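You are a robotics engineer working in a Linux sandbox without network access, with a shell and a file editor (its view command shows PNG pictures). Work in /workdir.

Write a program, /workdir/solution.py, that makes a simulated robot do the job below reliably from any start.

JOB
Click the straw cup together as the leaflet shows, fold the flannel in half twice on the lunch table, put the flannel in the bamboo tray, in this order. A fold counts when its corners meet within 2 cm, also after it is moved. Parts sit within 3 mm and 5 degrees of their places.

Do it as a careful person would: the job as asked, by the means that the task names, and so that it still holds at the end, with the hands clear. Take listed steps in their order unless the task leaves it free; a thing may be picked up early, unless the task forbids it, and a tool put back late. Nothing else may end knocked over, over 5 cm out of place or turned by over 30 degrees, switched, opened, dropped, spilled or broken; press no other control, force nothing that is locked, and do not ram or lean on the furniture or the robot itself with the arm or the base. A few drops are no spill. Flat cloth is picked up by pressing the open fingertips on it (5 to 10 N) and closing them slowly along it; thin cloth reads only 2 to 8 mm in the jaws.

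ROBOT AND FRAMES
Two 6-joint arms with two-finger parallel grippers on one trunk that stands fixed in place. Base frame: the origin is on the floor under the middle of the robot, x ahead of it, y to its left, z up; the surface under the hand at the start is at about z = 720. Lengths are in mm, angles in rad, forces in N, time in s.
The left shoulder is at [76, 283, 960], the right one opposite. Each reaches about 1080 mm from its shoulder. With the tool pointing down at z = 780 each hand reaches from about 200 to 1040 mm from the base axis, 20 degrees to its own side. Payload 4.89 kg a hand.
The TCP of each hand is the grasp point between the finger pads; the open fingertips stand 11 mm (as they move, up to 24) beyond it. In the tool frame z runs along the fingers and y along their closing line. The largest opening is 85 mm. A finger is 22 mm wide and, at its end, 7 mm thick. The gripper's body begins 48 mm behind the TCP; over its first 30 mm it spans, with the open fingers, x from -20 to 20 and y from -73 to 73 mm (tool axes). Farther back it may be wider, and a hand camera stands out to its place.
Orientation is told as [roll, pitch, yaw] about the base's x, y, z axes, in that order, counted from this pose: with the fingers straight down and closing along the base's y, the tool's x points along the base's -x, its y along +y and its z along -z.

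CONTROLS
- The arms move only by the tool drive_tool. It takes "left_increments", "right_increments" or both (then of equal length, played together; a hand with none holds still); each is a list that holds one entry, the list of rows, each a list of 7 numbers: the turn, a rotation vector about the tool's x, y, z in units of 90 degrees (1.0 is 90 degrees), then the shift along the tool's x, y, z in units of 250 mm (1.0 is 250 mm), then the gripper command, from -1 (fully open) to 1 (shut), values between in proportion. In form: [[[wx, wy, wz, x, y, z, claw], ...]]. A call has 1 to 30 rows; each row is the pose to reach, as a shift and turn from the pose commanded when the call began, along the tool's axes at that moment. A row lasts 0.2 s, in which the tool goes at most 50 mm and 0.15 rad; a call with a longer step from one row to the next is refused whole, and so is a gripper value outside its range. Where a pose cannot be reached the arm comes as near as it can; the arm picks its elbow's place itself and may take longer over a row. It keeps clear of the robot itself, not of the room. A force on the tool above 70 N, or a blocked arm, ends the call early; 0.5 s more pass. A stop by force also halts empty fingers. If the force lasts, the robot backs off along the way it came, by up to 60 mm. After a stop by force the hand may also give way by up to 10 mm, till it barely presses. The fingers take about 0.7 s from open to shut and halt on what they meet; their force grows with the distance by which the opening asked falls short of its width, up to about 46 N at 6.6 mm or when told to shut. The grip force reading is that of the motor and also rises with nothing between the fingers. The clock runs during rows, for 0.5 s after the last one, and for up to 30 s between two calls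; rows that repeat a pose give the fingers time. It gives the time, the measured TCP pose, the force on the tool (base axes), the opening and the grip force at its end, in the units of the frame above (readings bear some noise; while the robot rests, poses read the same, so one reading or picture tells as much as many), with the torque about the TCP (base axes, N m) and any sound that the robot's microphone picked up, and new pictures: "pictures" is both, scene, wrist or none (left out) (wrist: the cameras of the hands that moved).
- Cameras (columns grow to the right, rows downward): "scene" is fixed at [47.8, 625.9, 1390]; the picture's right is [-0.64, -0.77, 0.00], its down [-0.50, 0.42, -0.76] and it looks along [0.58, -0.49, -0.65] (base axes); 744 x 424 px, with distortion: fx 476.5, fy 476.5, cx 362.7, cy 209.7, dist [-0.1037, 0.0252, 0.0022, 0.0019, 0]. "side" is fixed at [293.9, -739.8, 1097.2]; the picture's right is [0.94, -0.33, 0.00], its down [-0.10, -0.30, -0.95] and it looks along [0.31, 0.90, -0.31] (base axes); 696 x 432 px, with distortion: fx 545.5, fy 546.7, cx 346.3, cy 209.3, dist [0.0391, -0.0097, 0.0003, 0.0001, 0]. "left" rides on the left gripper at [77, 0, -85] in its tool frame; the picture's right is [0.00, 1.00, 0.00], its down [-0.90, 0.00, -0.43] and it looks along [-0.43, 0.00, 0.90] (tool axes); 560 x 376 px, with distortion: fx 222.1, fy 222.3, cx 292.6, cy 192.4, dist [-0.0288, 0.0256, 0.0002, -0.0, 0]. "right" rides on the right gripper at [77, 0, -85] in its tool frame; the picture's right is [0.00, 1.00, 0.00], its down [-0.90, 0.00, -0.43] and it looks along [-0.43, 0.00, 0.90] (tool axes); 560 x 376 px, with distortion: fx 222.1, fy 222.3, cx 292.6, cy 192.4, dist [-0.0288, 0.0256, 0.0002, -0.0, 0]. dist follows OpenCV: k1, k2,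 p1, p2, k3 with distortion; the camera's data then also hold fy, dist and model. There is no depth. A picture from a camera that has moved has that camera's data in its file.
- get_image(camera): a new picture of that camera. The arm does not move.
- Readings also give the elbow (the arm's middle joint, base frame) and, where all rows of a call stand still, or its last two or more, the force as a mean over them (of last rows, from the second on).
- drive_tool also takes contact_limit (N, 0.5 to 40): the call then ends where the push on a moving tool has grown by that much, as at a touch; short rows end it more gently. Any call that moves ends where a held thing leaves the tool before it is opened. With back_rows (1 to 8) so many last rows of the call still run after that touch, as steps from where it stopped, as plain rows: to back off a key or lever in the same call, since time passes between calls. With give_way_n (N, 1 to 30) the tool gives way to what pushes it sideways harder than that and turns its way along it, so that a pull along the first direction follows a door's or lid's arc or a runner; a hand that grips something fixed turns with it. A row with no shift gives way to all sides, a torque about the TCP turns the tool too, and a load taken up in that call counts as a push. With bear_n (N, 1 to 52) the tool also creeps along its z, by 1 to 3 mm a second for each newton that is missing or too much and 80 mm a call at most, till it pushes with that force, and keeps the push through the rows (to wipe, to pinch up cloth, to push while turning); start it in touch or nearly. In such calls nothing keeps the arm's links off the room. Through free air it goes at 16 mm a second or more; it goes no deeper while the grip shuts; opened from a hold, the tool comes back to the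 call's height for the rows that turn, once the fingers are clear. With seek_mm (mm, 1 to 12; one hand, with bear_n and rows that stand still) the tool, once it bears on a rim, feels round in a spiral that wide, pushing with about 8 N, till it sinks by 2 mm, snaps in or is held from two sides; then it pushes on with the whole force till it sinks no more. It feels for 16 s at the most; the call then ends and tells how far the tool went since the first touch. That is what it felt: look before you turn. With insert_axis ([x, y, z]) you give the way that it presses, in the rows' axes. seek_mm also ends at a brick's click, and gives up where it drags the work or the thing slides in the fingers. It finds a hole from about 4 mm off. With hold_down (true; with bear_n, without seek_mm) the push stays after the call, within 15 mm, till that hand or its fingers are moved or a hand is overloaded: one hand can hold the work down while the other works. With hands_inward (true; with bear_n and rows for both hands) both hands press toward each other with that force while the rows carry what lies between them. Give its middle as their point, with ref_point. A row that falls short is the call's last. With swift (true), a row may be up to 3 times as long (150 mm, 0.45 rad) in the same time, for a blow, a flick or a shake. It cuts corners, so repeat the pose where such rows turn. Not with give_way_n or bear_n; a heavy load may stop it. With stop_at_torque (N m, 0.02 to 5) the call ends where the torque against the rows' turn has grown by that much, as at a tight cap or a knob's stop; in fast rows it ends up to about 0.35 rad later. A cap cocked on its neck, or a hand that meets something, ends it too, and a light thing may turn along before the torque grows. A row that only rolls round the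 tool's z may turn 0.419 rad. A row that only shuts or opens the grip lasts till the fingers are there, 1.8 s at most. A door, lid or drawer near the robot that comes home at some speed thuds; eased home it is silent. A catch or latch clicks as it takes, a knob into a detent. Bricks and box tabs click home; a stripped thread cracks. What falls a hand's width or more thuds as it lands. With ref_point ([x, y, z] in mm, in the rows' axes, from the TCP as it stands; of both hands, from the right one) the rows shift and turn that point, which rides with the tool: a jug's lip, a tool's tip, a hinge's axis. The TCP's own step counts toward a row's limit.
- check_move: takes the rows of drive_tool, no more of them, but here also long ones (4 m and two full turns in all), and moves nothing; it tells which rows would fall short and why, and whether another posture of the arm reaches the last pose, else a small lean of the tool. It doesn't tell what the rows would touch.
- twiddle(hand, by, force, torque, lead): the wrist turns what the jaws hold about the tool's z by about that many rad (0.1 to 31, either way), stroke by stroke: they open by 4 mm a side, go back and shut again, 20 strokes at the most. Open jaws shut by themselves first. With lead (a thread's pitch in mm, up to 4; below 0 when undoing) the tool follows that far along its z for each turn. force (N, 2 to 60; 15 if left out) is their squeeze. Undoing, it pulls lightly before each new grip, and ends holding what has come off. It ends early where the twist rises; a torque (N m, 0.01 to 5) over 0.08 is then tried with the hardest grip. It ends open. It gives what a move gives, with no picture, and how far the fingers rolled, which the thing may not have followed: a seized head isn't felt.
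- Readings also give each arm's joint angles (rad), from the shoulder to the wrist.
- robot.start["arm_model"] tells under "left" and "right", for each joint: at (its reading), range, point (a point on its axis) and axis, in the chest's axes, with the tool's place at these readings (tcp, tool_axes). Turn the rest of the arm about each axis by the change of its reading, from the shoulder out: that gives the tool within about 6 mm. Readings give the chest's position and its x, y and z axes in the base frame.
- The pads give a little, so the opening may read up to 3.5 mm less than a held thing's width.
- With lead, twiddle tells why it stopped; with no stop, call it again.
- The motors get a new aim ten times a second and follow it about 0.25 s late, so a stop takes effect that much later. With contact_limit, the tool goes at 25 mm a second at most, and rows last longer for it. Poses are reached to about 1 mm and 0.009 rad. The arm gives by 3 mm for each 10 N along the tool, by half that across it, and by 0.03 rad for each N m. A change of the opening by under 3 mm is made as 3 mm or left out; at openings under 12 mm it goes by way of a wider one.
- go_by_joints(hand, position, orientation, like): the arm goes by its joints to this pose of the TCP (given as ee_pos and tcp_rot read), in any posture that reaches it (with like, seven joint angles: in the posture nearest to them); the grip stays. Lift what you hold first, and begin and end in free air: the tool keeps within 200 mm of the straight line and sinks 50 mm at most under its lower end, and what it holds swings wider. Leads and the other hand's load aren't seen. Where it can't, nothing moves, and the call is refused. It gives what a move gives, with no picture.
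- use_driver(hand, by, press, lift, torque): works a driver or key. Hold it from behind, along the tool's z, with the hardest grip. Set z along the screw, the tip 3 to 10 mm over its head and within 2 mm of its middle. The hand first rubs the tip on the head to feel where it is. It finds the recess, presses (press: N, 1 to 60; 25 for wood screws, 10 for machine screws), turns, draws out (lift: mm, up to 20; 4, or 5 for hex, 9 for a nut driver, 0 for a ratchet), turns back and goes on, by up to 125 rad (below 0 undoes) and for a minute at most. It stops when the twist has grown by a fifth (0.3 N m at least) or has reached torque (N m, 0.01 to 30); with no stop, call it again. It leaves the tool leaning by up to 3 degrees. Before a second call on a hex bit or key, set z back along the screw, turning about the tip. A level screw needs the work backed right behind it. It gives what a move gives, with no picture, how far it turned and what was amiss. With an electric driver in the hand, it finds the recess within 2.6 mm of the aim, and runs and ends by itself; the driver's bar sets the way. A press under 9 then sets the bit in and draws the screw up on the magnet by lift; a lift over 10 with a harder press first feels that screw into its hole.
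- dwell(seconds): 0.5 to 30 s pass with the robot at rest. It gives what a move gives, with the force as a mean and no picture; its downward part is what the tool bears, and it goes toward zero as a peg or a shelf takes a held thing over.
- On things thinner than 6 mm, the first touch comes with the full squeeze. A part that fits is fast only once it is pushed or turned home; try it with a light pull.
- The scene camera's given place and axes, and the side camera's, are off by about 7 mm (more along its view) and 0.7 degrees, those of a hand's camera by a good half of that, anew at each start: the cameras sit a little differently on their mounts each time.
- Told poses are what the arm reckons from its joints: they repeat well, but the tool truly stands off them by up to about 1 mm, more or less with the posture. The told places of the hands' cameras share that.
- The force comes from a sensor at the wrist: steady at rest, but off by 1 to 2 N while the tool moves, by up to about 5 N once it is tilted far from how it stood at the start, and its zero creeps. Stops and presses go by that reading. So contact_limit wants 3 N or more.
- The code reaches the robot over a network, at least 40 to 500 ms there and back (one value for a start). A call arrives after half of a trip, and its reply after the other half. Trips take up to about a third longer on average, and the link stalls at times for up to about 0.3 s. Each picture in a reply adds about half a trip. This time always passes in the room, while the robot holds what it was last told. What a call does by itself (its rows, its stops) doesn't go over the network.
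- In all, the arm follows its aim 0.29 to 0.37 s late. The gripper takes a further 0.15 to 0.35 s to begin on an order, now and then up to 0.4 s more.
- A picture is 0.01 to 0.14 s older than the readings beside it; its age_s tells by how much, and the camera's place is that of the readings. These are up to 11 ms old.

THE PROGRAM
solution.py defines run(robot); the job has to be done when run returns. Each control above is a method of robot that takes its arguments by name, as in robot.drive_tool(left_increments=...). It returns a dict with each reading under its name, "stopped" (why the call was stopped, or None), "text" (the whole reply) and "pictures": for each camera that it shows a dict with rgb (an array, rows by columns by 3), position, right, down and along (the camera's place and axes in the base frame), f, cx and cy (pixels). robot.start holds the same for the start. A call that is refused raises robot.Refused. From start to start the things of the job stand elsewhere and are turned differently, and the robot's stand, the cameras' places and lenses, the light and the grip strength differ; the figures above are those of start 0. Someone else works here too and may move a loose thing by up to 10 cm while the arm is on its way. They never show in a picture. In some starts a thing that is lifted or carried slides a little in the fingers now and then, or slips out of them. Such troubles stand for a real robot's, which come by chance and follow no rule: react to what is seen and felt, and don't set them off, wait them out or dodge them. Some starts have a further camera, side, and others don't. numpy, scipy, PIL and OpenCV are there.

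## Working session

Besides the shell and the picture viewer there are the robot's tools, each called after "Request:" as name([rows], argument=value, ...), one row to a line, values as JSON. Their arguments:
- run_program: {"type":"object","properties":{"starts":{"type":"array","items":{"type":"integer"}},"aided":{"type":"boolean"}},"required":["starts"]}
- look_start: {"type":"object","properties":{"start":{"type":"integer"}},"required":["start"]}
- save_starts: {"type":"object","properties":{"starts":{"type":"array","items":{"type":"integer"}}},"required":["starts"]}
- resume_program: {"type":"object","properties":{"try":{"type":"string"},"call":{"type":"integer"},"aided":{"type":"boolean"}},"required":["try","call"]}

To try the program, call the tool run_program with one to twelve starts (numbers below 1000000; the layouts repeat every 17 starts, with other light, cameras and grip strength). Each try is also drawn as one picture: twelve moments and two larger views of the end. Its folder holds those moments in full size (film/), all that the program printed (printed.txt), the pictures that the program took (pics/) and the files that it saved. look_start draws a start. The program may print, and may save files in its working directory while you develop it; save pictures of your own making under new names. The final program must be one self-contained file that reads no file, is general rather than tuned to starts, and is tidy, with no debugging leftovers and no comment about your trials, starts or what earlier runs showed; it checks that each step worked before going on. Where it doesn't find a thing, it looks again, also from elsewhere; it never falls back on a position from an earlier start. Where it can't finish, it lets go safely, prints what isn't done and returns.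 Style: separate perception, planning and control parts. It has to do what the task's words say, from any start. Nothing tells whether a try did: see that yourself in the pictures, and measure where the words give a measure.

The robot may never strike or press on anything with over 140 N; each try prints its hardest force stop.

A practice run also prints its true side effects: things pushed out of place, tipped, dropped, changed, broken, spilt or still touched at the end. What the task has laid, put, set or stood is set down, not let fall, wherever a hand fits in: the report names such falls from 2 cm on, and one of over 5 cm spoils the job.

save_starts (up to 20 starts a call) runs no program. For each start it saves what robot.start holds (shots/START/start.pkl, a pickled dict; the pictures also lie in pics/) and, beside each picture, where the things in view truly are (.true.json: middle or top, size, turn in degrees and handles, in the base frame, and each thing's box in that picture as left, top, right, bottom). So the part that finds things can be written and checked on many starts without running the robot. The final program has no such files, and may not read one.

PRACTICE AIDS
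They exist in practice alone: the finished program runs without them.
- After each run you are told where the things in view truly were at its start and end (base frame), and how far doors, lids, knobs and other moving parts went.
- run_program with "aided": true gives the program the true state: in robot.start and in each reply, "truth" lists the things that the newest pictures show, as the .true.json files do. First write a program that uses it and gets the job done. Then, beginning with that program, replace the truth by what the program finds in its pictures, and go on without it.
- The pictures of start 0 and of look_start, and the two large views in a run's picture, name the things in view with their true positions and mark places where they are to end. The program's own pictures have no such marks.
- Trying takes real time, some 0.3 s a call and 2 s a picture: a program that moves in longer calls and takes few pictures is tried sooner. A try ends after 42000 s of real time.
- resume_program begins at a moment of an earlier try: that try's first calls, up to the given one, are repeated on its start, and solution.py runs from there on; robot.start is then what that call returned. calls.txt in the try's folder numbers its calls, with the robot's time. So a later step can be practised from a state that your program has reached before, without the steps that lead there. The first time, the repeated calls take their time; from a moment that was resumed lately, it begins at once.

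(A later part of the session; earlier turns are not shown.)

Request:
run_program(starts=[624,625,626,627,628,629,630,631,632,633,634,635], aided=false)

```text
start 624: the program ran to its end; ended at 664 s after 245 calls; force stops 0; side effects: none; picture: runs/064_start624/film.png
truly, at the start (base frame, mm): two-handled cup holder middle [682.0, 9.0, 756.0], turned -168.0 degrees; white cup liner middle [690.0, -117.0, 773.0], turned -90.0 degrees; purple name band middle [687.0, -213.0, 735.0], turned -90.0 degrees; blue straw middle [695.0, -290.0, 790.0], turned -90.0 degrees; yellow cup lid middle [600.0, -120.0, 742.0], turned -90.0 degrees; pink mouthpiece middle [595.0, -205.0, 743.0], turned -90.0 degrees; green straw cover middle [600.0, -275.0, 762.0], turned -90.0 degrees; flannel middle [645.0, 245.0, 740.0], its own corners [[550.0, 258.0, 723.0], [632.0, 183.0, 723.0], [820.0, 278.0, 723.0], [613.0, 352.0, 741.0]], 37% lying open; lunch table top [800.0, 150.0, 720.0], turned 180.0 degrees; cloth tray top [576.0, 444.0, 725.0], turned -111.0 degrees; bamboo tray middle [576.0, 444.0, 729.0], turned -111.0 degrees; cup parts board middle [645.0, -195.0, 742.0], turned -90.0 degrees; straw cup leaflet middle [982.0, 232.0, 853.0], turned -81.0 degrees
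truly, at the end (base frame, mm): two-handled cup holder middle [496.0, -371.0, 756.0], turned -90.0 degrees; white cup liner middle [497.0, -372.0, 773.0], turned -178.0 degrees; purple name band middle [496.0, -372.0, 773.0], turned -169.0 degrees; blue straw middle [497.0, -372.0, 799.0], turned -105.0 degrees; yellow cup lid middle [497.0, -372.0, 823.0], turned -99.0 degrees; pink mouthpiece middle [497.0, -372.0, 866.0], turned -135.0 degrees; green straw cover middle [497.0, -372.0, 855.0], turned -90.0 degrees; flannel middle [584.0, 448.0, 737.0], its own corners [[539.0, 533.0, 728.0], [536.0, 533.0, 747.0], [546.0, 540.0, 740.0], [537.0, 534.0, 739.0]], 28% lying open; lunch table top [800.0, 150.0, 720.0], turned 180.0 degrees; cloth tray top [576.0, 444.0, 725.0], turned -111.0 degrees; bamboo tray middle [576.0, 444.0, 729.0], turned -111.0 degrees; cup parts board middle [645.0, -195.0, 742.0], turned -90.0 degrees; straw cup leaflet middle [982.0, 232.0, 853.0], turned -81.0 degrees

start 625: the program ran to its end; ended at 610 s after 231 calls; force stops 0; side effects: none; picture: runs/064_start625/film.png
truly, at the start (base frame, mm): two-handled cup holder middle [603.0, -72.0, 756.0], turned 84.0 degrees; white cup liner middle [640.0, -217.0, 773.0], turned -90.0 degrees; purple name band middle [637.0, -313.0, 735.0], turned -90.0 degrees; blue straw middle [645.0, -390.0, 790.0], turned -90.0 degrees; yellow cup lid middle [550.0, -220.0, 742.0], turned -90.0 degrees; pink mouthpiece middle [545.0, -305.0, 743.0], turned -90.0 degrees; green straw cover middle [550.0, -375.0, 762.0], turned -90.0 degrees; flannel middle [595.0, 145.0, 738.0], its own corners [[499.0, 157.0, 723.0], [582.0, 83.0, 723.0], [771.0, 176.0, 723.0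], [561.0, 251.0, 725.0]], 38% lying open; lunch table top [750.0, 50.0, 720.0], turned 180.0 degrees; cloth tray top [535.0, 386.0, 725.0], turned -96.0 degrees; cup parts board middle [595.0, -295.0, 742.0], turned -90.0 degrees; bamboo tray middle [535.0, 386.0, 729.0], turned -96.0 degrees
truly, at the end (base frame, mm): two-handled cup holder middle [451.0, -471.0, 756.0], turned 89.0 degrees; white cup liner middle [452.0, -472.0, 773.0], turned 180.0 degrees; purple name band middle [452.0, -471.0, 773.0], turned -63.0 degrees; blue straw middle [452.0, -472.0, 799.0], turned -77.0 degrees; yellow cup lid middle [452.0, -472.0, 823.0], turned -76.0 degrees; pink mouthpiece middle [452.0, -472.0, 866.0], turned -57.0 degrees; green straw cover middle [452.0, -472.0, 855.0], turned -91.0 degrees; flannel middle [540.0, 376.0, 738.0], its own corners [[604.0, 445.0, 728.0], [609.0, 447.0, 749.0], [612.0, 448.0, 737.0], [612.0, 436.0, 731.0]], 27% lying open; lunch table top [750.0, 50.0, 720.0], turned 180.0 degrees; cloth tray top [535.0, 386.0, 725.0], turned -96.0 degrees; bamboo tray middle [535.0, 386.0, 729.0], turned -96.0 degrees; cup parts board middle [595.0, -295.0, 742.0], turned -90.0 degrees

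start 626: the program ran to its end; ended at 821 s after 243 calls; force stops 0; side effects: none; picture: runs/064_start626/film.png
truly, at the start (base frame, mm): two-handled cup holder middle [623.0, -137.0, 756.0], turned 17.0 degrees; white cup liner middle [640.0, -267.0, 773.0], turned -90.0 degrees; purple name band middle [637.0, -363.0, 735.0], turned -90.0 degrees; blue straw middle [645.0, -440.0, 790.0], turned -90.0 degrees; yellow cup lid middle [550.0, -270.0, 742.0], turned -90.0 degrees; pink mouthpiece middle [699.0, -269.0, 728.0], turned -23.0 degrees; green straw cover middle [550.0, -425.0, 762.0], turned -90.0 degrees; flannel middle [596.0, 94.0, 739.0], its own corners [[500.0, 107.0, 723.0], [582.0, 33.0, 723.0], [770.0, 128.0, 723.0], [566.0, 199.0, 724.0]], 36% lying open; lunch table top [750.0, 0.0, 720.0], turned 180.0 degrees; cloth tray top [584.0, 306.0, 725.0], turned -105.0 degrees; cup parts board middle [595.0, -345.0, 742.0], turned -90.0 degrees; bamboo tray middle [584.0, 306.0, 729.0], turned -105.0 degrees
truly, at the end (base frame, mm): two-handled cup holder middle [448.0, -518.0, 756.0], turned 90.0 degrees; white cup liner middle [449.0, -517.0, 773.0], turned 166.0 degrees; purple name band middle [449.0, -517.0, 773.0], turned -74.0 degrees; blue straw middle [645.0, -440.0, 790.0], turned -90.0 degrees; yellow cup lid middle [550.0, -270.0, 742.0], turned -90.0 degrees; pink mouthpiece middle [699.0, -269.0, 728.0], turned -23.0 degrees; green straw cover middle [550.0, -425.0, 762.0], turned -90.0 degrees; flannel middle [573.0, 308.0, 740.0], its own corners [[522.0, 388.0, 728.0], [520.0, 384.0, 750.0], [524.0, 392.0, 739.0], [519.0, 389.0, 734.0]], 27% lying open; lunch table top [750.0, 0.0, 720.0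], turned 180.0 degrees; cloth tray top [584.0, 306.0, 725.0], turned -105.0 degrees; bamboo tray middle [584.0, 306.0, 729.0], turned -105.0 degrees; cup parts board middle [595.0, -345.0, 742.0], turned -90.0 degrees; straw cup leaflet middle [914.0, 86.0, 853.0], turned -83.0 degrees
Not done: click the cup together (the lid is nowhere to be seen).

start 627: the program ran to its end; ended at 707 s after 259 calls; force stops 0; side effects: none; picture: runs/064_start627/film.png
truly, at the start (base frame, mm): two-handled cup holder middle [709.0, -54.0, 756.0], turned 176.0 degrees; white cup liner middle [690.0, -167.0, 773.0], turned -90.0 degrees; purple name band middle [687.0, -263.0, 735.0], turned -90.0 degrees; blue straw middle [695.0, -340.0, 790.0], turned -90.0 degrees; yellow cup lid middle [600.0, -170.0, 742.0], turned -90.0 degrees; pink mouthpiece middle [595.0, -255.0, 743.0], turned -90.0 degrees; green straw cover middle [600.0, -325.0, 762.0], turned -90.0 degrees; flannel middle [645.0, 195.0, 739.0], its own corners [[550.0, 207.0, 723.0], [632.0, 133.0, 723.0], [819.0, 223.0, 723.0], [607.0, 297.0, 740.0]], 36% lying open; lunch table top [800.0, 100.0, 720.0], turned 180.0 degrees; cloth tray top [599.0, 415.0, 725.0], turned -111.0 degrees; cup parts board middle [645.0, -245.0, 742.0], turned -90.0 degrees; bamboo tray middle [599.0, 415.0, 729.0], turned -111.0 degrees
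truly, at the end (base frame, mm): two-handled cup holder middle [497.0, -422.0, 756.0], turned 90.0 degrees; white cup liner middle [498.0, -422.0, 773.0], turned -1.0 degrees; purple name band middle [498.0, -422.0, 773.0], turned -75.0 degrees; blue straw middle [498.0, -422.0, 799.0], turned -75.0 degrees; yellow cup lid middle [498.0, -422.0, 823.0], turned 144.0 degrees; pink mouthpiece middle [498.0, -422.0, 867.0], turned -146.0 degrees; green straw cover middle [498.0, -422.0, 855.0], turned -90.0 degrees; flannel middle [595.0, 416.0, 742.0], its own corners [[553.0, 499.0, 728.0], [551.0, 496.0, 757.0], [552.0, 501.0, 740.0], [552.0, 499.0, 734.0]], 25% lying open; lunch table top [800.0, 100.0, 720.0], turned 180.0 degrees; cloth tray top [599.0, 415.0, 725.0], turned -111.0 degrees; bamboo tray middle [599.0, 415.0, 729.0], turned -111.0 degrees; cup parts board middle [645.0, -245.0, 742.0], turned -90.0 degrees; straw cup leaflet middle [974.0, 219.0, 853.0], turned -77.0 degrees

start 628: the program ran to its end; ended at 591 s after 229 calls; force stops 0; side effects: none; picture: runs/064_start628/film.png
truly, at the start (base frame, mm): two-handled cup holder middle [776.0, -101.0, 756.0], turned -129.0 degrees; white cup liner middle [755.0, -272.0, 773.0], turned -96.0 degrees; purple name band middle [742.0, -367.0, 735.0], turned -96.0 degrees; blue straw middle [742.0, -445.0, 790.0], turned -96.0 degrees; yellow cup lid middle [665.0, -265.0, 742.0], turned -96.0 degrees; pink mouthpiece middle [651.0, -349.0, 743.0], turned -96.0 degrees; green straw cover middle [649.0, -419.0, 762.0], turned -96.0 degrees; flannel middle [695.0, 95.0, 738.0], its own corners [[599.0, 107.0, 723.0], [682.0, 33.0, 723.0], [871.0, 126.0, 723.0],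 [661.0, 201.0, 725.0]], 38% lying open; lunch table top [850.0, 0.0, 720.0], turned 180.0 degrees; cloth tray top [654.0, 338.0, 725.0], turned -57.0 degrees; cup parts board middle [702.0, -345.0, 742.0], turned -96.0 degrees; bamboo tray middle [654.0, 338.0, 729.0], turned -57.0 degrees
truly, at the end (base frame, mm): two-handled cup holder middle [547.0, -530.0, 756.0], turned -90.0 degrees; white cup liner middle [547.0, -530.0, 773.0], turned 158.0 degrees; purple name band middle [547.0, -530.0, 773.0], turned -73.0 degrees; blue straw middle [547.0, -530.0, 799.0], turned -96.0 degrees; yellow cup lid middle [547.0, -530.0, 823.0], turned -82.0 degrees; pink mouthpiece middle [547.0, -530.0, 866.0], turned -66.0 degrees; green straw cover middle [547.0, -530.0, 855.0], turned -96.0 degrees; flannel middle [656.0, 327.0, 739.0], its own corners [[660.0, 420.0, 728.0], [666.0, 425.0, 752.0], [666.0, 424.0, 740.0], [675.0, 423.0, 730.0]], 26% lying open; lunch table top [850.0, 0.0, 720.0], turned 180.0 degrees; cloth tray top [654.0, 338.0, 725.0], turned -57.0 degrees; bamboo tray middle [654.0, 338.0, 729.0], turned -57.0 degrees; cup parts board middle [702.0, -345.0, 742.0], turned -96.0 degrees

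start 629: the program ran to its end; ended at 865 s after 288 calls; force stops 0; side effects: none; picture: runs/064_start629/film.png
truly, at the start (base frame, mm): two-handled cup holder middle [649.0, -45.0, 756.0], turned -11.0 degrees; white cup liner middle [646.0, -169.0, 773.0], turned -93.0 degrees; purple name band middle [639.0, -264.0, 735.0], turned -93.0 degrees; blue straw middle [644.0, -342.0, 790.0], turned -93.0 degrees; yellow cup lid middle [556.0, -168.0, 742.0], turned -93.0 degrees; pink mouthpiece middle [548.0, -252.0, 743.0], turned -93.0 degrees; green straw cover middle [549.0, -322.0, 762.0], turned -93.0 degrees; flannel middle [595.0, 195.0, 738.0], its own corners [[499.0, 207.0, 723.0], [582.0, 133.0, 723.0], [771.0, 226.0, 723.0], [561.0, 301.0, 725.0]], 38% lying open; lunch table top [750.0, 100.0, 720.0], turned 180.0 degrees; cloth tray top [519.0, 421.0, 725.0], turned -70.0 degrees; bamboo tray middle [519.0, 421.0, 729.0], turned -70.0 degrees; cup parts board middle [598.0, -245.0, 742.0], turned -93.0 degrees; straw cup leaflet middle [914.0, 163.0, 853.0], turned -75.0 degrees
truly, at the end (base frame, mm): two-handled cup holder middle [448.0, -430.0, 756.0], turned -88.0 degrees; white cup liner middle [448.0, -430.0, 773.0], turned 7.0 degrees; purple name band middle [448.0, -430.0, 773.0], turned -57.0 degrees; blue straw middle [449.0, -431.0, 799.0], turned -81.0 degrees; yellow cup lid middle [448.0, -430.0, 823.0], turned -58.0 degrees; pink mouthpiece middle [449.0, -431.0, 866.0], turned -139.0 degrees; green straw cover middle [448.0, -430.0, 855.0], turned -93.0 degrees; flannel middle [506.0, 419.0, 739.0], its own corners [[537.0, 504.0, 728.0], [542.0, 512.0, 751.0], [554.0, 509.0, 737.0], [539.0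, 507.0, 734.0]], 27% lying open; lunch table top [750.0, 100.0, 720.0], turned 180.0 degrees; cloth tray top [519.0, 421.0, 725.0], turned -70.0 degrees; bamboo tray middle [519.0, 421.0, 729.0], turned -70.0 degrees; cup parts board middle [598.0, -245.0, 742.0], turned -93.0 degrees; straw cup leaflet middle [914.0, 163.0, 853.0], turned -75.0 degrees

start 630: the program ran to its end; ended at 651 s after 252 calls; force stops 0; side effects: none; picture: runs/064_start630/film.png
truly, at the start (base frame, mm): two-handled cup holder middle [673.0, -20.0, 756.0], turned 111.0 degrees; white cup liner middle [690.0, -167.0, 773.0], turned -90.0 degrees; purple name band middle [687.0, -263.0, 735.0], turned -90.0 degrees; blue straw middle [695.0, -340.0, 790.0], turned -90.0 degrees; yellow cup lid middle [600.0, -170.0, 742.0], turned -90.0 degrees; pink mouthpiece middle [595.0, -255.0, 743.0], turned -90.0 degrees; green straw cover middle [600.0, -325.0, 762.0], turned -90.0 degrees; flannel middle [645.0, 195.0, 738.0], its own corners [[549.0, 207.0, 723.0], [632.0, 133.0, 723.0], [821.0, 226.0, 723.0], [611.0, 301.0, 725.0]], 38% lying open; lunch table top [800.0, 100.0, 720.0], turned 180.0 degrees; cloth tray top [665.0, 436.0, 725.0], turned -86.0 degrees; cup parts board middle [645.0, -245.0, 742.0], turned -90.0 degrees; bamboo tray middle [665.0, 436.0, 729.0], turned -86.0 degrees
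truly, at the end (base frame, mm): two-handled cup holder middle [497.0, -417.0, 756.0], turned 90.0 degrees; white cup liner middle [496.0, -417.0, 773.0], turned -180.0 degrees; purple name band middle [497.0, -417.0, 773.0], turned 176.0 degrees; blue straw middle [496.0, -417.0, 799.0], turned -91.0 degrees; yellow cup lid middle [496.0, -417.0, 823.0], turned -115.0 degrees; pink mouthpiece middle [496.0, -417.0, 866.0], turned -137.0 degrees; green straw cover middle [496.0, -417.0, 855.0], turned -90.0 degrees; flannel middle [667.0, 436.0, 739.0], its own corners [[725.0, 508.0, 728.0], [725.0, 511.0, 748.0], [737.0, 502.0, 738.0], [732.0, 504.0, 733.0]], 27% lying open; lunch table top [800.0, 100.0, 720.0], turned 180.0 degrees; cloth tray top [665.0, 436.0, 725.0], turned -86.0 degrees; bamboo tray middle [665.0, 436.0, 729.0], turned -86.0 degrees; cup parts board middle [645.0, -245.0, 742.0], turned -90.0 degrees

start 631: the program ran to its end; ended at 864 s after 275 calls; force stops 0; side effects: none; picture: runs/064_start631/film.png
truly, at the start (base frame, mm): two-handled cup holder middle [623.0, -55.0, 756.0], turned -2.0 degrees; white cup liner middle [590.0, -217.0, 773.0], turned -90.0 degrees; purple name band middle [587.0, -313.0, 735.0], turned -90.0 degrees; blue straw middle [595.0, -390.0, 790.0], turned -90.0 degrees; yellow cup lid middle [500.0, -220.0, 742.0], turned -90.0 degrees; pink mouthpiece middle [495.0, -305.0, 743.0], turned -90.0 degrees; green straw cover middle [500.0, -375.0, 762.0], turned -90.0 degrees; flannel middle [545.0, 143.0, 740.0], its own corners [[450.0, 157.0, 723.0], [532.0, 83.0, 723.0], [719.0, 176.0, 723.0], [507.0, 241.0, 757.0]], 35% lying open; lunch table top [700.0, 50.0,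 720.0], turned 180.0 degrees; cloth tray top [563.0, 322.0, 725.0], turned -93.0 degrees; cup parts board middle [545.0, -295.0, 742.0], turned -90.0 degrees; bamboo tray middle [563.0, 322.0, 729.0], turned -93.0 degrees; straw cup leaflet middle [868.0, 147.0, 853.0], turned -104.0 degrees
truly, at the end (base frame, mm): two-handled cup holder middle [399.0, -465.0, 756.0], turned -93.0 degrees; white cup liner middle [398.0, -465.0, 773.0], turned 4.0 degrees; purple name band middle [398.0, -465.0, 773.0], turned -65.0 degrees; blue straw middle [398.0, -465.0, 799.0], turned -94.0 degrees; yellow cup lid middle [398.0, -465.0, 823.0], turned -76.0 degrees; pink mouthpiece middle [398.0, -467.0, 868.0], turned -81.0 degrees; green straw cover middle [398.0, -465.0, 855.0], turned 167.0 degrees; flannel middle [560.0, 316.0, 739.0], its own corners [[628.0, 382.0, 728.0], [621.0, 388.0, 750.0], [633.0, 383.0, 741.0], [631.0, 385.0, 735.0]], 27% lying open; lunch table top [700.0, 50.0, 720.0], turned 180.0 degrees; cloth tray top [563.0, 322.0, 725.0], turned -93.0 degrees; bamboo tray middle [563.0, 322.0, 729.0], turned -93.0 degrees; cup parts board middle [545.0, -295.0, 742.0], turned -90.0 degrees; straw cup leaflet middle [868.0, 147.0, 853.0], turned -104.0 degrees

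start 632: the program ran to its end; ended at 805 s after 291 calls; force stops 0; side effects: none; picture: runs/064_start632/film.png
truly, at the start (base frame, mm): two-handled cup holder middle [764.0, -62.0, 756.0], turned -139.0 degrees; white cup liner middle [761.0, -222.0, 773.0], turned -95.0 degrees; purple name band middle [750.0, -317.0, 735.0], turned -95.0 degrees; blue straw middle [752.0, -395.0, 790.0], turned -95.0 degrees; yellow cup lid middle [671.0, -218.0, 742.0], turned -95.0 degrees; pink mouthpiece middle [659.0, -302.0, 743.0], turned -95.0 degrees; green straw cover middle [658.0, -372.0, 762.0], turned -95.0 degrees; flannel middle [695.0, 145.0, 738.0], its own corners [[599.0, 157.0, 723.0], [682.0, 83.0, 723.0], [871.0, 176.0, 723.0], [661.0, 251.0, 725.0]], 38% lying open; lunch table top [850.0, 50.0, 720.0], turned 180.0 degrees; cloth tray top [612.0, 354.0, 725.0], turned -65.0 degrees; bamboo tray middle [612.0, 354.0, 729.0], turned -65.0 degrees; cup parts board middle [710.0, -296.0, 742.0], turned -95.0 degrees
truly, at the end (base frame, mm): two-handled cup holder middle [545.0, -479.0, 756.0], turned -90.0 degrees; white cup liner middle [545.0, -479.0, 773.0], turned -178.0 degrees; purple name band middle [546.0, -479.0, 773.0], turned -59.0 degrees; blue straw middle [545.0, -479.0, 799.0], turned -69.0 degrees; yellow cup lid middle [545.0, -479.0, 823.0], turned 155.0 degrees; pink mouthpiece middle [545.0, -479.0, 866.0], turned -52.0 degrees; green straw cover middle [545.0, -479.0, 855.0], turned -112.0 degrees; flannel middle [609.0, 343.0, 741.0], its own corners [[642.0, 432.0, 728.0], [628.0, 434.0, 758.0], [616.0, 430.0, 739.0], [635.0, 434.0, 735.0]], 26% lying open; lunch table top [850.0, 50.0,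 720.0], turned 180.0 degrees; cloth tray top [612.0, 354.0, 725.0], turned -65.0 degrees; bamboo tray middle [612.0, 354.0, 729.0], turned -65.0 degrees; cup parts board middle [710.0, -296.0, 742.0], turned -95.0 degrees

start 633: the program ran to its end; ended at 667 s after 238 calls; force stops 0; side effects: none; picture: runs/064_start633/film.png
truly, at the start (base frame, mm): two-handled cup holder middle [733.0, -114.0, 756.0], turned 162.0 degrees; white cup liner middle [740.0, -267.0, 773.0], turned -90.0 degrees; purple name band middle [737.0, -363.0, 735.0], turned -90.0 degrees; blue straw middle [745.0, -440.0, 790.0], turned -90.0 degrees; yellow cup lid middle [650.0, -270.0, 742.0], turned -90.0 degrees; pink mouthpiece middle [586.0, -273.0, 728.0], turned -20.0 degrees; green straw cover middle [650.0, -425.0, 762.0], turned -90.0 degrees; flannel middle [695.0, 95.0, 738.0], its own corners [[599.0, 107.0, 723.0], [682.0, 33.0, 723.0], [871.0, 127.0, 723.0], [661.0, 202.0, 725.0]], 38% lying open; lunch table top [850.0, 0.0, 720.0], turned -180.0 degrees; cloth tray top [611.0, 342.0, 725.0], turned -60.0 degrees; cup parts board middle [695.0, -345.0, 742.0], turned -90.0 degrees; bamboo tray middle [611.0, 342.0, 729.0], turned -60.0 degrees
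truly, at the end (base frame, mm): two-handled cup holder middle [546.0, -524.0, 756.0], turned 89.0 degrees; white cup liner middle [546.0, -524.0, 773.0], turned 164.0 degrees; purple name band middle [546.0, -524.0, 773.0], turned -74.0 degrees; blue straw middle [546.0, -523.0, 799.0], turned -98.0 degrees; yellow cup lid middle [546.0, -524.0, 823.0], turned -81.0 degrees; pink mouthpiece middle [546.0, -524.0, 867.0], turned -120.0 degrees; green straw cover middle [546.0, -524.0, 855.0], turned -178.0 degrees; flannel middle [607.0, 337.0, 740.0], its own corners [[638.0, 427.0, 728.0], [638.0, 429.0, 748.0], [630.0, 431.0, 739.0], [635.0, 428.0, 734.0]], 26% lying open; lunch table top [850.0, 0.0, 720.0], turned -180.0 degrees; cloth tray top [611.0, 342.0, 725.0], turned -60.0 degrees; bamboo tray middle [611.0, 342.0, 729.0], turned -60.0 degrees; cup parts board middle [695.0, -345.0, 742.0], turned -90.0 degrees

start 634: the program ran to its end; ended at 767 s after 268 calls; force stops 0; side effects: none; picture: runs/064_start634/film.png
truly, at the start (base frame, mm): two-handled cup holder middle [703.0, -32.0, 756.0], turned 85.0 degrees; white cup liner middle [746.0, -168.0, 773.0], turned -94.0 degrees; purple name band middle [736.0, -263.0, 735.0], turned -94.0 degrees; blue straw middle [739.0, -341.0, 790.0], turned -94.0 degrees; yellow cup lid middle [656.0, -165.0, 742.0], turned -94.0 degrees; pink mouthpiece middle [645.0, -249.0, 743.0], turned -94.0 degrees; green straw cover middle [645.0, -319.0, 762.0], turned -94.0 degrees; flannel middle [696.0, 194.0, 739.0], its own corners [[600.0, 207.0, 723.0], [682.0, 133.0, 723.0], [871.0, 224.0, 723.0], [663.0, 288.0, 757.0]], 36% lying open; lunch table top [850.0, 100.0,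 720.0], turned 180.0 degrees; cloth tray top [705.0, 381.0, 725.0], turned -86.0 degrees; bamboo tray middle [705.0, 381.0, 729.0], turned -86.0 degrees; cup parts board middle [696.0, -243.0, 742.0], turned -94.0 degrees
truly, at the end (base frame, mm): two-handled cup holder middle [545.0, -423.0, 756.0], turned 89.0 degrees; white cup liner middle [545.0, -423.0, 773.0], turned 179.0 degrees; purple name band middle [545.0, -423.0, 773.0], turned 158.0 degrees; blue straw middle [546.0, -423.0, 799.0], turned -109.0 degrees; yellow cup lid middle [545.0, -423.0, 823.0], turned -61.0 degrees; pink mouthpiece middle [546.0, -423.0, 866.0], turned -131.0 degrees; green straw cover middle [545.0, -423.0, 855.0], turned -104.0 degrees; flannel middle [696.0, 380.0, 740.0], its own corners [[757.0, 453.0, 728.0], [761.0, 448.0, 750.0], [758.0, 453.0, 742.0], [760.0, 456.0, 737.0]], 26% lying open; lunch table top [850.0, 100.0, 720.0], turned 180.0 degrees; cloth tray top [705.0, 381.0, 725.0], turned -86.0 degrees; bamboo tray middle [705.0, 381.0, 729.0], turned -86.0 degrees; cup parts board middle [696.0, -243.0, 742.0], turned -94.0 degrees; straw cup leaflet middle [1005.0, 68.0, 853.0], turned -102.0 degrees

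start 635: the program ran to its end; ended at 1157 s after 438 calls; force stops 0; side effects: none; picture: runs/064_start635/film.png
truly, at the start (base frame, mm): two-handled cup holder middle [713.0, -18.0, 756.0], turned 83.0 degrees; white cup liner middle [745.0, -168.0, 773.0], turned -84.0 degrees; purple name band middle [751.0, -263.0, 735.0], turned -84.0 degrees; blue straw middle [767.0, -339.0, 790.0], turned -84.0 degrees; yellow cup lid middle [656.0, -179.0, 742.0], turned -84.0 degrees; pink mouthpiece middle [577.0, -191.0, 728.0], turned -60.0 degrees; green straw cover middle [671.0, -334.0, 762.0], turned -84.0 degrees; flannel middle [695.0, 195.0, 738.0], its own corners [[599.0, 207.0, 723.0], [682.0, 133.0, 723.0], [871.0, 226.0, 723.0], [665.0, 300.0, 724.0]], 37% lying open; lunch table top [850.0, 100.0, 720.0], turned 180.0 degrees; cloth tray top [651.0, 406.0, 725.0], turned -83.0 degrees; cup parts board middle [708.0, -250.0, 742.0], turned -84.0 degrees; bamboo tray middle [651.0, 406.0, 729.0], turned -83.0 degrees
truly, at the end (base frame, mm): two-handled cup holder middle [548.0, -435.0, 756.0], turned 86.0 degrees; white cup liner middle [548.0, -435.0, 773.0], turned -153.0 degrees; purple name band middle [548.0, -435.0, 773.0], turned -65.0 degrees; blue straw middle [548.0, -436.0, 799.0], turned -53.0 degrees; yellow cup lid middle [548.0, -435.0, 823.0], turned -52.0 degrees; pink mouthpiece middle [548.0, -436.0, 867.0], turned -159.0 degrees; green straw cover middle [548.0, -435.0, 855.0], turned 7.0 degrees; flannel middle [650.0, 408.0, 739.0], its own corners [[702.0, 479.0, 728.0], [705.0, 494.0, 746.0], [717.0, 486.0, 734.0], [699.0, 485.0, 733.0]], 27% lying open; lunch table top [850.0, 100.0, 720.0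], turned 180.0 degrees; cloth tray top [651.0, 406.0, 725.0], turned -83.0 degrees; bamboo tray middle [651.0, 406.0, 729.0], turned -83.0 degrees; cup parts board middle [708.0, -250.0, 742.0], turned -84.0 degrees; straw cup leaflet middle [1029.0, 120.0, 853.0], turned -104.0 degrees
```

```bash
cd /workdir; cp solution.py tmp/clean_064.py.txt; ls runs/064_start626 runs/064_start626/pics | head -120; cat src/h_cup.py
```

```text
runs/064_start626:
calls.txt
film
film.png
pics
printed.txt
solution.py

runs/064_start626/pics:
000_left.json
000_left.png
000_right.json
000_right.png
000_scene.json
000_scene.png
000_side.json
000_side.png
002_right.json
002_right.png
003_right.json
003_right.png
005_right.json
005_right.png
007_right.json
007_right.png
009_right.json
009_right.png
014_right.json
014_right.png
016_right.json
016_right.png
017_right.json
017_right.png
019_right.json
019_right.png
021_right.json
021_right.png
022_right.json
022_right.png
026_right.json
026_right.png
035_right.json
035_right.png
036_right.json
036_right.png
037_right.json
037_right.png
039_right.json
039_right.png
040_right.json
040_right.png
042_right.json
042_right.png
046_right.json
046_right.png
048_right.json
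048_right.png
068_right.json
068_right.png
069_right.json
069_right.png
070_right.json
070_right.png
076_right.json
076_right.png
078_right.json
078_right.png
096_right.json
096_right.png
097_right.json
097_right.png
098_right.json
098_right.png
100_right.json
100_right.png
101_right.json
101_right.png
102_right.json
102_right.png
104_right.json
104_right.png
105_right.json
105_right.png
106_right.json
106_right.png
108_right.json
108_right.png
109_right.json
109_right.png
110_right.json
110_right.png
111_right.json
111_right.png
113_right.json
113_right.png
115_right.json
115_right.png
116_right.json
116_right.png
118_right.json
118_right.png
119_right.json
119_right.png
120_right.json
120_right.png
121_right.json
121_right.png
122_right.json
122_right.png
124_right.json
124_right.png
125_right.json
125_right.png
126_right.json
126_right.png
128_right.json
128_right.png
129_right.json
129_right.png
130_right.json
# ---------------------------------------------------------------------------
# The job: the cup
# ---------------------------------------------------------------------------

class Lookout:
    """The right hand's camera keeps the scene up to date."""

    POSTS = ((600, -210, 0, 0), (600, -210, 0, 25), (520, -480, 0, 15), (650, -50, 30, 10), (600, -350, -70, 10))

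    def __init__(self, rig, scene):
        self.rig, self.arm, self.scene = rig, rig.right, scene
        self.ruled_out = {}     # by kind: a place where it has just been missed

    def overviews(self):
        """Ever more pictures from high up."""
        views = []
        for x, y, yaw, lean in self.POSTS:
            way = Way(np.array([x, y, 335.0]), leaned(pointing_down(yaw), towards(yaw), lean))
            views.append(self.arm.look(*self.arm.over_to(way)))
            yield views

    def views_around(self, middle, height):
        arm = self.arm
        ways = [camera_above(middle - .18 * height * towards(yaw), height, yaw)
                for yaw in heading(middle - arm.base) + np.array([-90, 0, 90])]
        return [arm.look(*arm.over_to(way, height - 85)) for way in ways]

    def search(self, kind, views):
        scene = self.scene
        if kind is HOLDER and scene.in_cup:
            face = search_seated(scene.cup_face, views, scene.may_hold_a_part)
            return face and Body(HOLDER, at(face.foot, 0), Z)
        missed = self.ruled_out.get(kind)
        return search(kind, views, lambda place: scene.may_hold_a_part(place)
                      and (missed is None or distance(place, missed) > 20), scene.bodies.get(kind))

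    def search_widely(self, kind):
        for views in self.overviews():
            body = self.search(kind, views[-1:])
            if body:
                return body
        raise Trouble(f'the {kind.name} is nowhere to be seen')

    def survey(self):
        """Find the table's edge, the parts and the board; then gauge the table's height and the camera."""
        scene = self.scene
        for views in self.overviews():
            if len(views) > 1:
                scene.edge = scene.edge or find_table_edge(views[-1])
            if scene.edge and len(views) > 1:
                found = {kind: scene.bodies.get(kind) or self.search(kind, views[-2:]) for kind in (HOLDER,) + PARTS}
                scene.bodies = {kind: body for kind, body in found.items() if body}
                if len(scene.bodies) > 3:
                    middle = np.median([body.foot for body in scene.bodies.values()], 0)
                    scene.board = find_rectangle(views, BOARD_SIDES, at(middle, BOARD_THICKNESS), 130)
                if scene.board and len(scene.bodies) == len(found):
                    break
        if not scene.board or HOLDER not in scene.bodies:
            raise Trouble('the holder or the board with the parts is nowhere to be seen')
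        self.gauge_table()
        self.gauge_camera()
        scene.edge = find_table_edge(views[1]) or scene.edge

    def gauge_table(self):
        arm, spot = self.arm, assembly_spot(self.scene)
        arm.go(*arm.over_to(Way(at(spot, 50), pointing_down(0), 14)))
        if not arm.touch(at(spot, 0), 4):
            raise Trouble('the table is not where it was seen')
        level = arm.tcp[2] - finger_reach(arm.gap)
        if abs(level) > 2.5:
            self.rig.set_table_level(level)

    def gauge_camera(self):
        """Views from three sides tell how the camera sits on the hand, and just where the parts are."""
        scene = self.scene
        views = self.views_around(np.mean([body.foot for body in scene.bodies.values()], 0), 275)
        self.note_board(views)
        for _ in range(2):
            seen = [self.search(kind, views) for kind in (HOLDER,) + PARTS]
            guesses = [settled(body, scene.sure_level(body)) for body in seen if body]
            if len(guesses) < 3:
                guesses = [settled(body, scene.sure_level(body)) for body in scene.bodies.values()]
            scene.bodies.update({body.kind: body for body in fit(guesses, views, calibrate=True)})
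        scene.handles = handle_heading(scene.bodies[HOLDER], views)
        self.note_board(views)

    def note_board(self, views):
        scene = self.scene
        scene.move_board(find_rectangle(views, BOARD_SIDES, scene.board.centre, 110) or scene.board)
        straw = scene.bodies.get(STRAW)
        if straw and straw.tilt < 20 and STRAW not in scene.in_cup:
            scene.stand = at(straw.point(STAND_TOP - BOARD_THICKNESS), 0)

    def take_stock(self):
        """After things have moved: find the cup, the loose parts and the board anew."""
        scene = self.scene
        views = self.views_around((2 * scene.board.centre + scene.cup) / 3, 330)
        scene.bodies[HOLDER] = self.search(HOLDER, views) or self.search_widely(HOLDER)
        for kind in PARTS[len(scene.in_cup):][:1]:      # the next part may have slipped into its place
            if seen_in_cup(Body(kind, at(scene.cup, kind.seat), Z), views, (2, 2, 6))[1] > .3:
                scene.in_cup.append(kind)
        for kind in PARTS[len(scene.in_cup):]:
            body = self.search(kind, views)
            if body:
                scene.bodies[kind] = body
        scene.handles = handle_heading(scene.bodies[HOLDER], views)
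        if scene.in_cup:
            scene.place_cup(scene.cup)
        self.note_board(views)

    def close_views(self, body):
        """From either side of the part, and from where the hand comes down on it."""
        arm, scene = self.arm, self.scene
        grasp, obstacles = plan_grasp(scene, body, arm.base, arm.yaw), scene.obstacles()
        axes = pointing_down(attitude(grasp.axes, heading(body.foot - arm.base))[1])
        places = [body.middle + axes @ offset for offset in ([-45, 42, 0], [-45, -42, 0], [0, 0, 0])]
        level = max([90] + [passing_height(obstacles, a, b, 30) for a, b in zip(places, places[1:])])
        crossing = max(level, passing_height(obstacles, arm.aim.place, places[0], 45))
        return [arm.look(*arm.over_to(Way(at(place, level), axes, max(body.kind.opening, 60)), height))
                for place, height in zip(places, (crossing, level, level))]

    def look_closely(self, kind):
        """Find a loose part from just above it; where it has gone, follow it."""
        scene = self.scene
        self.ruled_out = {}
        for _ in range(4):
            if kind not in scene.bodies:
                scene.bodies[kind] = self.search_widely(kind)
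            body = scene.bodies[kind]
            views = self.close_views(body)
            found = search(kind, views, lambda place: distance(place, body.middle) < 40, body)
            if found and distance(found.middle, body.middle) < 20:
                scene.bodies[kind], = fit([settled(found)], views, (2, 1.2))
                if kind is HOLDER:
                    scene.handles = handle_heading(found, views)
                self.ruled_out = {}
                return scene.bodies[kind]
            if not found and kind is not HOLDER:
                self.ruled_out = {kind: scene.bodies.pop(kind).middle}
            self.take_stock()
        raise Trouble(f'the {kind.name} cannot be found from near by')

    def is_still_there(self, body):
        view = self.arm.look()
        seen, = fit([Guess(body, (3, 3, 0), (1, 1, 1))], [view], (4, 2, 1.2))
        return distance(seen.middle, body.middle) < (5 if body.lying else 3) and agreement(seen, [view]) > .2

    def sight_cup(self, kind, axes_for_cup, below):
        """Find a part of the cup with the camera right above it; gives the picture.

        The hand or its load reaches so far below the TCP.
        """
        arm, scene = self.arm, self.scene
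        for _ in range(3):
            axes = axes_for_cup()
            obstacles = scene.obstacles()
            place = scene.cup - axes @ CAMERA_PLACE
            level = max(scene.cup_top + 18 + below, passing_height(obstacles, place, scene.cup, below + 6))
            crossing = max(level, passing_height(obstacles, arm.aim.place, place, below + 6))
            view = arm.look(*arm.over_to(Way(at(place, level), axes), crossing), step=30)
            body, score = seen_in_cup(scene.bodies[kind], [view], (8, 8, 0))
            if score > .22 and distance(body.foot, scene.cup) < 5:
                scene.place_cup(body.foot)
                return view
            scene.place_cup((self.search(HOLDER, [view]) or self.search_widely(HOLDER)).foot)
            scene.handles = handle_heading(scene.bodies[HOLDER], [view])
        raise Trouble(f'the {kind.name} is not to be seen in the cup')

    def check_cup(self, kind):
        self.arm.go(Way(opening=WIDE_OPEN))
        self.sight_cup(kind, lambda: pointing_down(self.arm.yaw), 24)


class CupJob:
    """The right hand moves the holder off the flannel's strip of table and builds the cup in it."""

    MATE = {LINER: HOLDER, BAND: LINER, LID: LINER, STRAW: LID, MOUTHPIECE: STRAW, COVER: LID}

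    def __init__(self, rig, scene, lookout):
        self.rig, self.arm, self.scene, self.lookout = rig, rig.right, scene, lookout

    def reach_for(self, kind):
        """Bring the open fingers round a loose part; gives the part and the grasp."""
        arm, scene = self.arm, self.scene
        for _ in range(3):
            body = self.lookout.look_closely(kind)
            grasp = plan_grasp(scene, body, arm.base, arm.yaw)
            level = max(arm.aim.place[2], grasp.place[2] + 30) + (50 if body.tilt > 5 else 0)
            above = grasp.place + body.way_in * (level - grasp.place[2]) / body.way_in[2]
            arm.go(*arm.over_to(grasp._replace(place=above), level), step=30)
            if not arm.touch(grasp.place, 6, step=5) and self.lookout.is_still_there(body):
                return body, grasp
            arm.go(Way(above), step=25)
            self.lookout.take_stock()
        raise Trouble(f'the {kind.name} does not stay where it is seen')

    def holds(self, kind):
        return abs(self.arm.gap - kind.grip_width) < 3

    def move_holder(self):
        """Carry the empty holder by a handle to the assembly spot."""
        arm, scene = self.arm, self.scene
        for _ in range(3):
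            holder, _ = self.reach_for(HOLDER)
            arm.go(Way(opening=0), hold=1, lenient=True)
            self.check_hold(HOLDER)
            spot, obstacles = assembly_spot(scene), scene.obstacles(HOLDER)
            corner = np.array([spot[0], holder.foot[1], 0])
            level = max(passing_height(obstacles, a, b, 0) for a, b in ((holder.foot, corner), (corner, spot)))
            yaws = np.linspace(arm.yaw, np.copysign(90, arm.yaw), 5)
            arm.go(by_the_handle(at(holder.foot, level), yaws[0]), *(by_the_handle(at(corner, level), y) for y in yaws),
                   by_the_handle(at(spot, level), yaws[-1]), by_the_handle(at(spot, 12), yaws[-1]), step=30)
            self.check_hold(HOLDER)
            arm.touch(by_the_handle(at(spot, -2), yaws[-1]).place, 4, step=3)
            arm.go(Way(opening=HOLDER.opening), lenient=True)
            scene.bodies[HOLDER], scene.handles = Body(HOLDER, spot, Z), 90.0
            if distance(self.lookout.look_closely(HOLDER).foot, spot) < 60:
                return
        raise Trouble('the holder cannot be carried aside')

    def lay_aside(self, body, held):
        """Carry a held, lying part to where the holder first stood, and lay it with its top end toward the robot."""
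        arm, scene = self.arm, self.scene
        spot, below = scene.free_spot, arm.aim.place[2] - scene.level(body.middle)[0]
        level = passing_height(scene.obstacles(body.kind), body.middle, spot, below + 6, radius=90)
        spin = np.clip(wrap(arm.yaw + 180 - heading(body.axis)), -130, 130) - arm.yaw
        arm.go(arm.risen(level), Way(at(spot, level), turn(Z, spin) @ arm.aim.axes),
               Way(at(spot, below + 14)), step=30)
        arm.touch(at(spot, below - 3), 4, step=3)
        scene.bodies[body.kind] = held.carried(arm.tcp, arm.tool_axes)
        arm.go(Way(opening=min(arm.gap + 20, WIDE_OPEN)), hold=2, lenient=True)

    def pick_up(self, kind):
        """Gives the part in the tool frame, and the grasp."""
        arm = self.arm
        for _ in range(3):
            body, grasp = self.reach_for(kind)
            arm.go(Way(opening=0), hold=1, lenient=True)
            held = body.seen_from(arm.tcp, arm.tool_axes)
            if arm.laden and body.lying and angle_between(grasp.axes[:, 2], -Z) < 1:
                self.lay_aside(body, held)
            elif self.holds(kind):
                axis = unit(held.axis * [1, 0, 1])
                return Body(kind, held.point(kind.grip_at) * [1, 0, 1] - axis * kind.grip_at, axis), grasp
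            else:
                break
        raise Trouble(f'the {kind.name} is not between the fingers')

    def bring_over_cup(self, held):
        """Carry the part to the cup and look at both; gives the part in the tool frame anew."""
        arm, scene, kind = self.arm, self.scene, held.kind
        if angle_between(held.axis, -Z) < 30:
            view = self.lookout.sight_cup(self.MATE[kind], lambda: fitting_attitudes(scene, held, arm.base)[0],
                                          held.foot[2])
        else:
            level = scene.cup_top + 50 + kind.grip_at
            arm.go(arm.risen(level), step=25)
            for axes in fitting_attitudes(scene, held, arm.base):
                ways = [Way(at(scene.cup, z) - axes @ held.foot, axes) for z in (level - kind.grip_at, kind.seat - 8)]
                if arm.can_reach(*ways):
                    break
            else:
                raise Trouble(f'the arm cannot hold the {kind.name} upright over the cup')
            view = arm.look(ways[0], step=30)
        self.check_hold(kind)
        return fit_in_hand(held, view)

    def check_hold(self, kind):
        if not self.holds(kind):
            raise Trouble(f'the {kind.name} has slipped out of the fingers')

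    def upright_over_cup(self, held, z):
        """The pose that holds a part upright with its foot at this height over the cup's middle."""
        axis = self.arm.aim.axes @ held.axis
        axes = turn(np.cross(axis, Z), angle_between(axis, Z)) @ self.arm.aim.axes
        return Way(at(self.scene.cup, z) - axes @ held.foot, axes)

    def aim_straw(self, held):
        """Just above the lid and a little beside its hole, one picture shows both that and the straw's tip."""
        way = self.upright_over_cup(held, STRAW.entry + 9)
        view = self.arm.look(way._replace(place=way.place + 9 * way.axes[:, 1]), step=15)
        lid, = fit([Guess(self.scene.bodies[LID], (2, 2, 0))], [view], (2, 1.2))
        self.scene.place_cup(lid.foot)
        return fit_in_hand(held, view)

    def lower_into_cup(self, held):
        """Tells whether the part went past the rim that it enters, and down to near its seat."""
        arm, kind = self.arm, held.kind

        def foot_level():
            return (arm.tcp + arm.tool_axes @ held.foot)[2]

        def entered():
            return foot_level() < kind.entry - kind.lead

        def sink():
            return arm.touch(at(arm.aim.place, self.upright_over_cup(held, kind.seat - 12).place[2]), 9, step=4)

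        hover = self.upright_over_cup(held, self.scene.cup_top + 16)
        arm.go(hover._replace(place=at(hover.place, arm.aim.place[2])), hover, step=25)
        if kind is STRAW:
            held = self.aim_straw(held)
        start = self.upright_over_cup(held, kind.entry + 4)
        if not arm.go(start, step=5, contact_limit=5):
            arm.centre(held.foot, self.scene.cup)
            if kind is STRAW:
                arm.tap_for_hole(start.place[2] - 4, kind.lead + 4)
            elif not sink():
                raise Trouble(f'the {kind.name} met nothing where the cup should be')
        if not entered() and kind is not STRAW:
            arm.feel_for_hole()
        if entered() and arm.force[2] < 4:
            sink()
        self.check_hold(kind)
        return entered() and foot_level() < kind.seat + 12

    def press_from_above(self, kind, done):
        """Push a part that sits loosely in the cup home with the fingertips on its top."""
        arm, scene = self.arm, self.scene
        rim = max(r for r, h in kind.section if h == kind.height)
        gap = 2 * rim - 4 if rim > 20 else 0
        top = kind.seat + kind.height + finger_reach(gap)
        axes = pointing_down(nearest_yaw(towards(scene.handles + 90), 0))
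        arm.go(*arm.over_to(Way(at(scene.cup, top + 22), axes, gap), top + 60), hold=1)
        resting = arm.force[2]
        if not arm.touch(at(scene.cup, top - 6), 4):
            scene.lose(kind)
            raise Trouble(f'the {kind.name} is not on the cup')
        arm.press(CLICK_FORCE if kind.clicks else SEATING_FORCE, resting, done)
        standing_out = arm.tcp[2] - top
        arm.shift(40 * Z)
        if standing_out > 3 and not done():
            raise Trouble(f'the {kind.name} does not go home')

    def insert(self, kind, clicked):
        """Fetch a part and push it into the cup; tells whether that has brought it home."""
        arm, scene = self.arm, self.scene
        if kind not in scene.bodies or scene.bodies[kind].lying:
            self.lookout.check_cup(self.MATE[kind])
        held, grasp = self.pick_up(kind)
        del scene.bodies[kind]
        try:
            for remaining in (2, 1, 0):
                held = self.bring_over_cup(held)
                resting = arm.force[2]
                if self.lower_into_cup(held) or clicked():
                    break
                arm.shift(25 * Z, step=15)
                if not remaining:
                    raise Trouble(f'the {kind.name} catches on the rim')
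        except Trouble:
            if arm.laden:
                self.take_back(kind, grasp)
            raise
        upright = angle_between(held.axis, -Z) < 30
        arm.press(SIDEWAYS_FORCE if not upright else CLICK_FORCE if kind.clicks else SEATING_FORCE, resting, clicked)
        scene.in_cup.append(kind)
        scene.place_cup(scene.cup)
        arm.go(Way(opening=kind.opening), hold=1, lenient=True)
        away = -arm.aim.axes[:, 2] * (kind.height - kind.grip_at + 15 if upright else kind.radius + 25)
        arm.go(Way(arm.aim.place + away), Way(arm.aim.place + away + (0 if upright else 80) * Z), step=20)
        return clicked() or upright and not kind.clicks

    def take_back(self, kind, grasp):
        """After a mishap: bring a part that is still held above its old place, where it can be set down."""
        level = self.scene.cup_top + kind.grip_at + 50
        self.arm.go(*self.arm.over_to(Way(at(grasp.place, level), grasp.axes), level), step=30, lenient=True)

    def add(self, kind):
        clicks = self.rig.clicks

        def clicked():
            return self.rig.clicks > clicks

        if kind in self.scene.in_cup or not self.insert(kind, clicked):
            self.press_from_above(kind, clicked)

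    def clear_the_strip(self):
        persist(self.rig, self.move_holder, 5, self.lookout.take_stock)

    def assemble(self):
        for kind in PARTS:
            persist(self.rig, partial(self.add, kind), 6, self.lookout.take_stock)
        self.lookout.check_cup(COVER)
```

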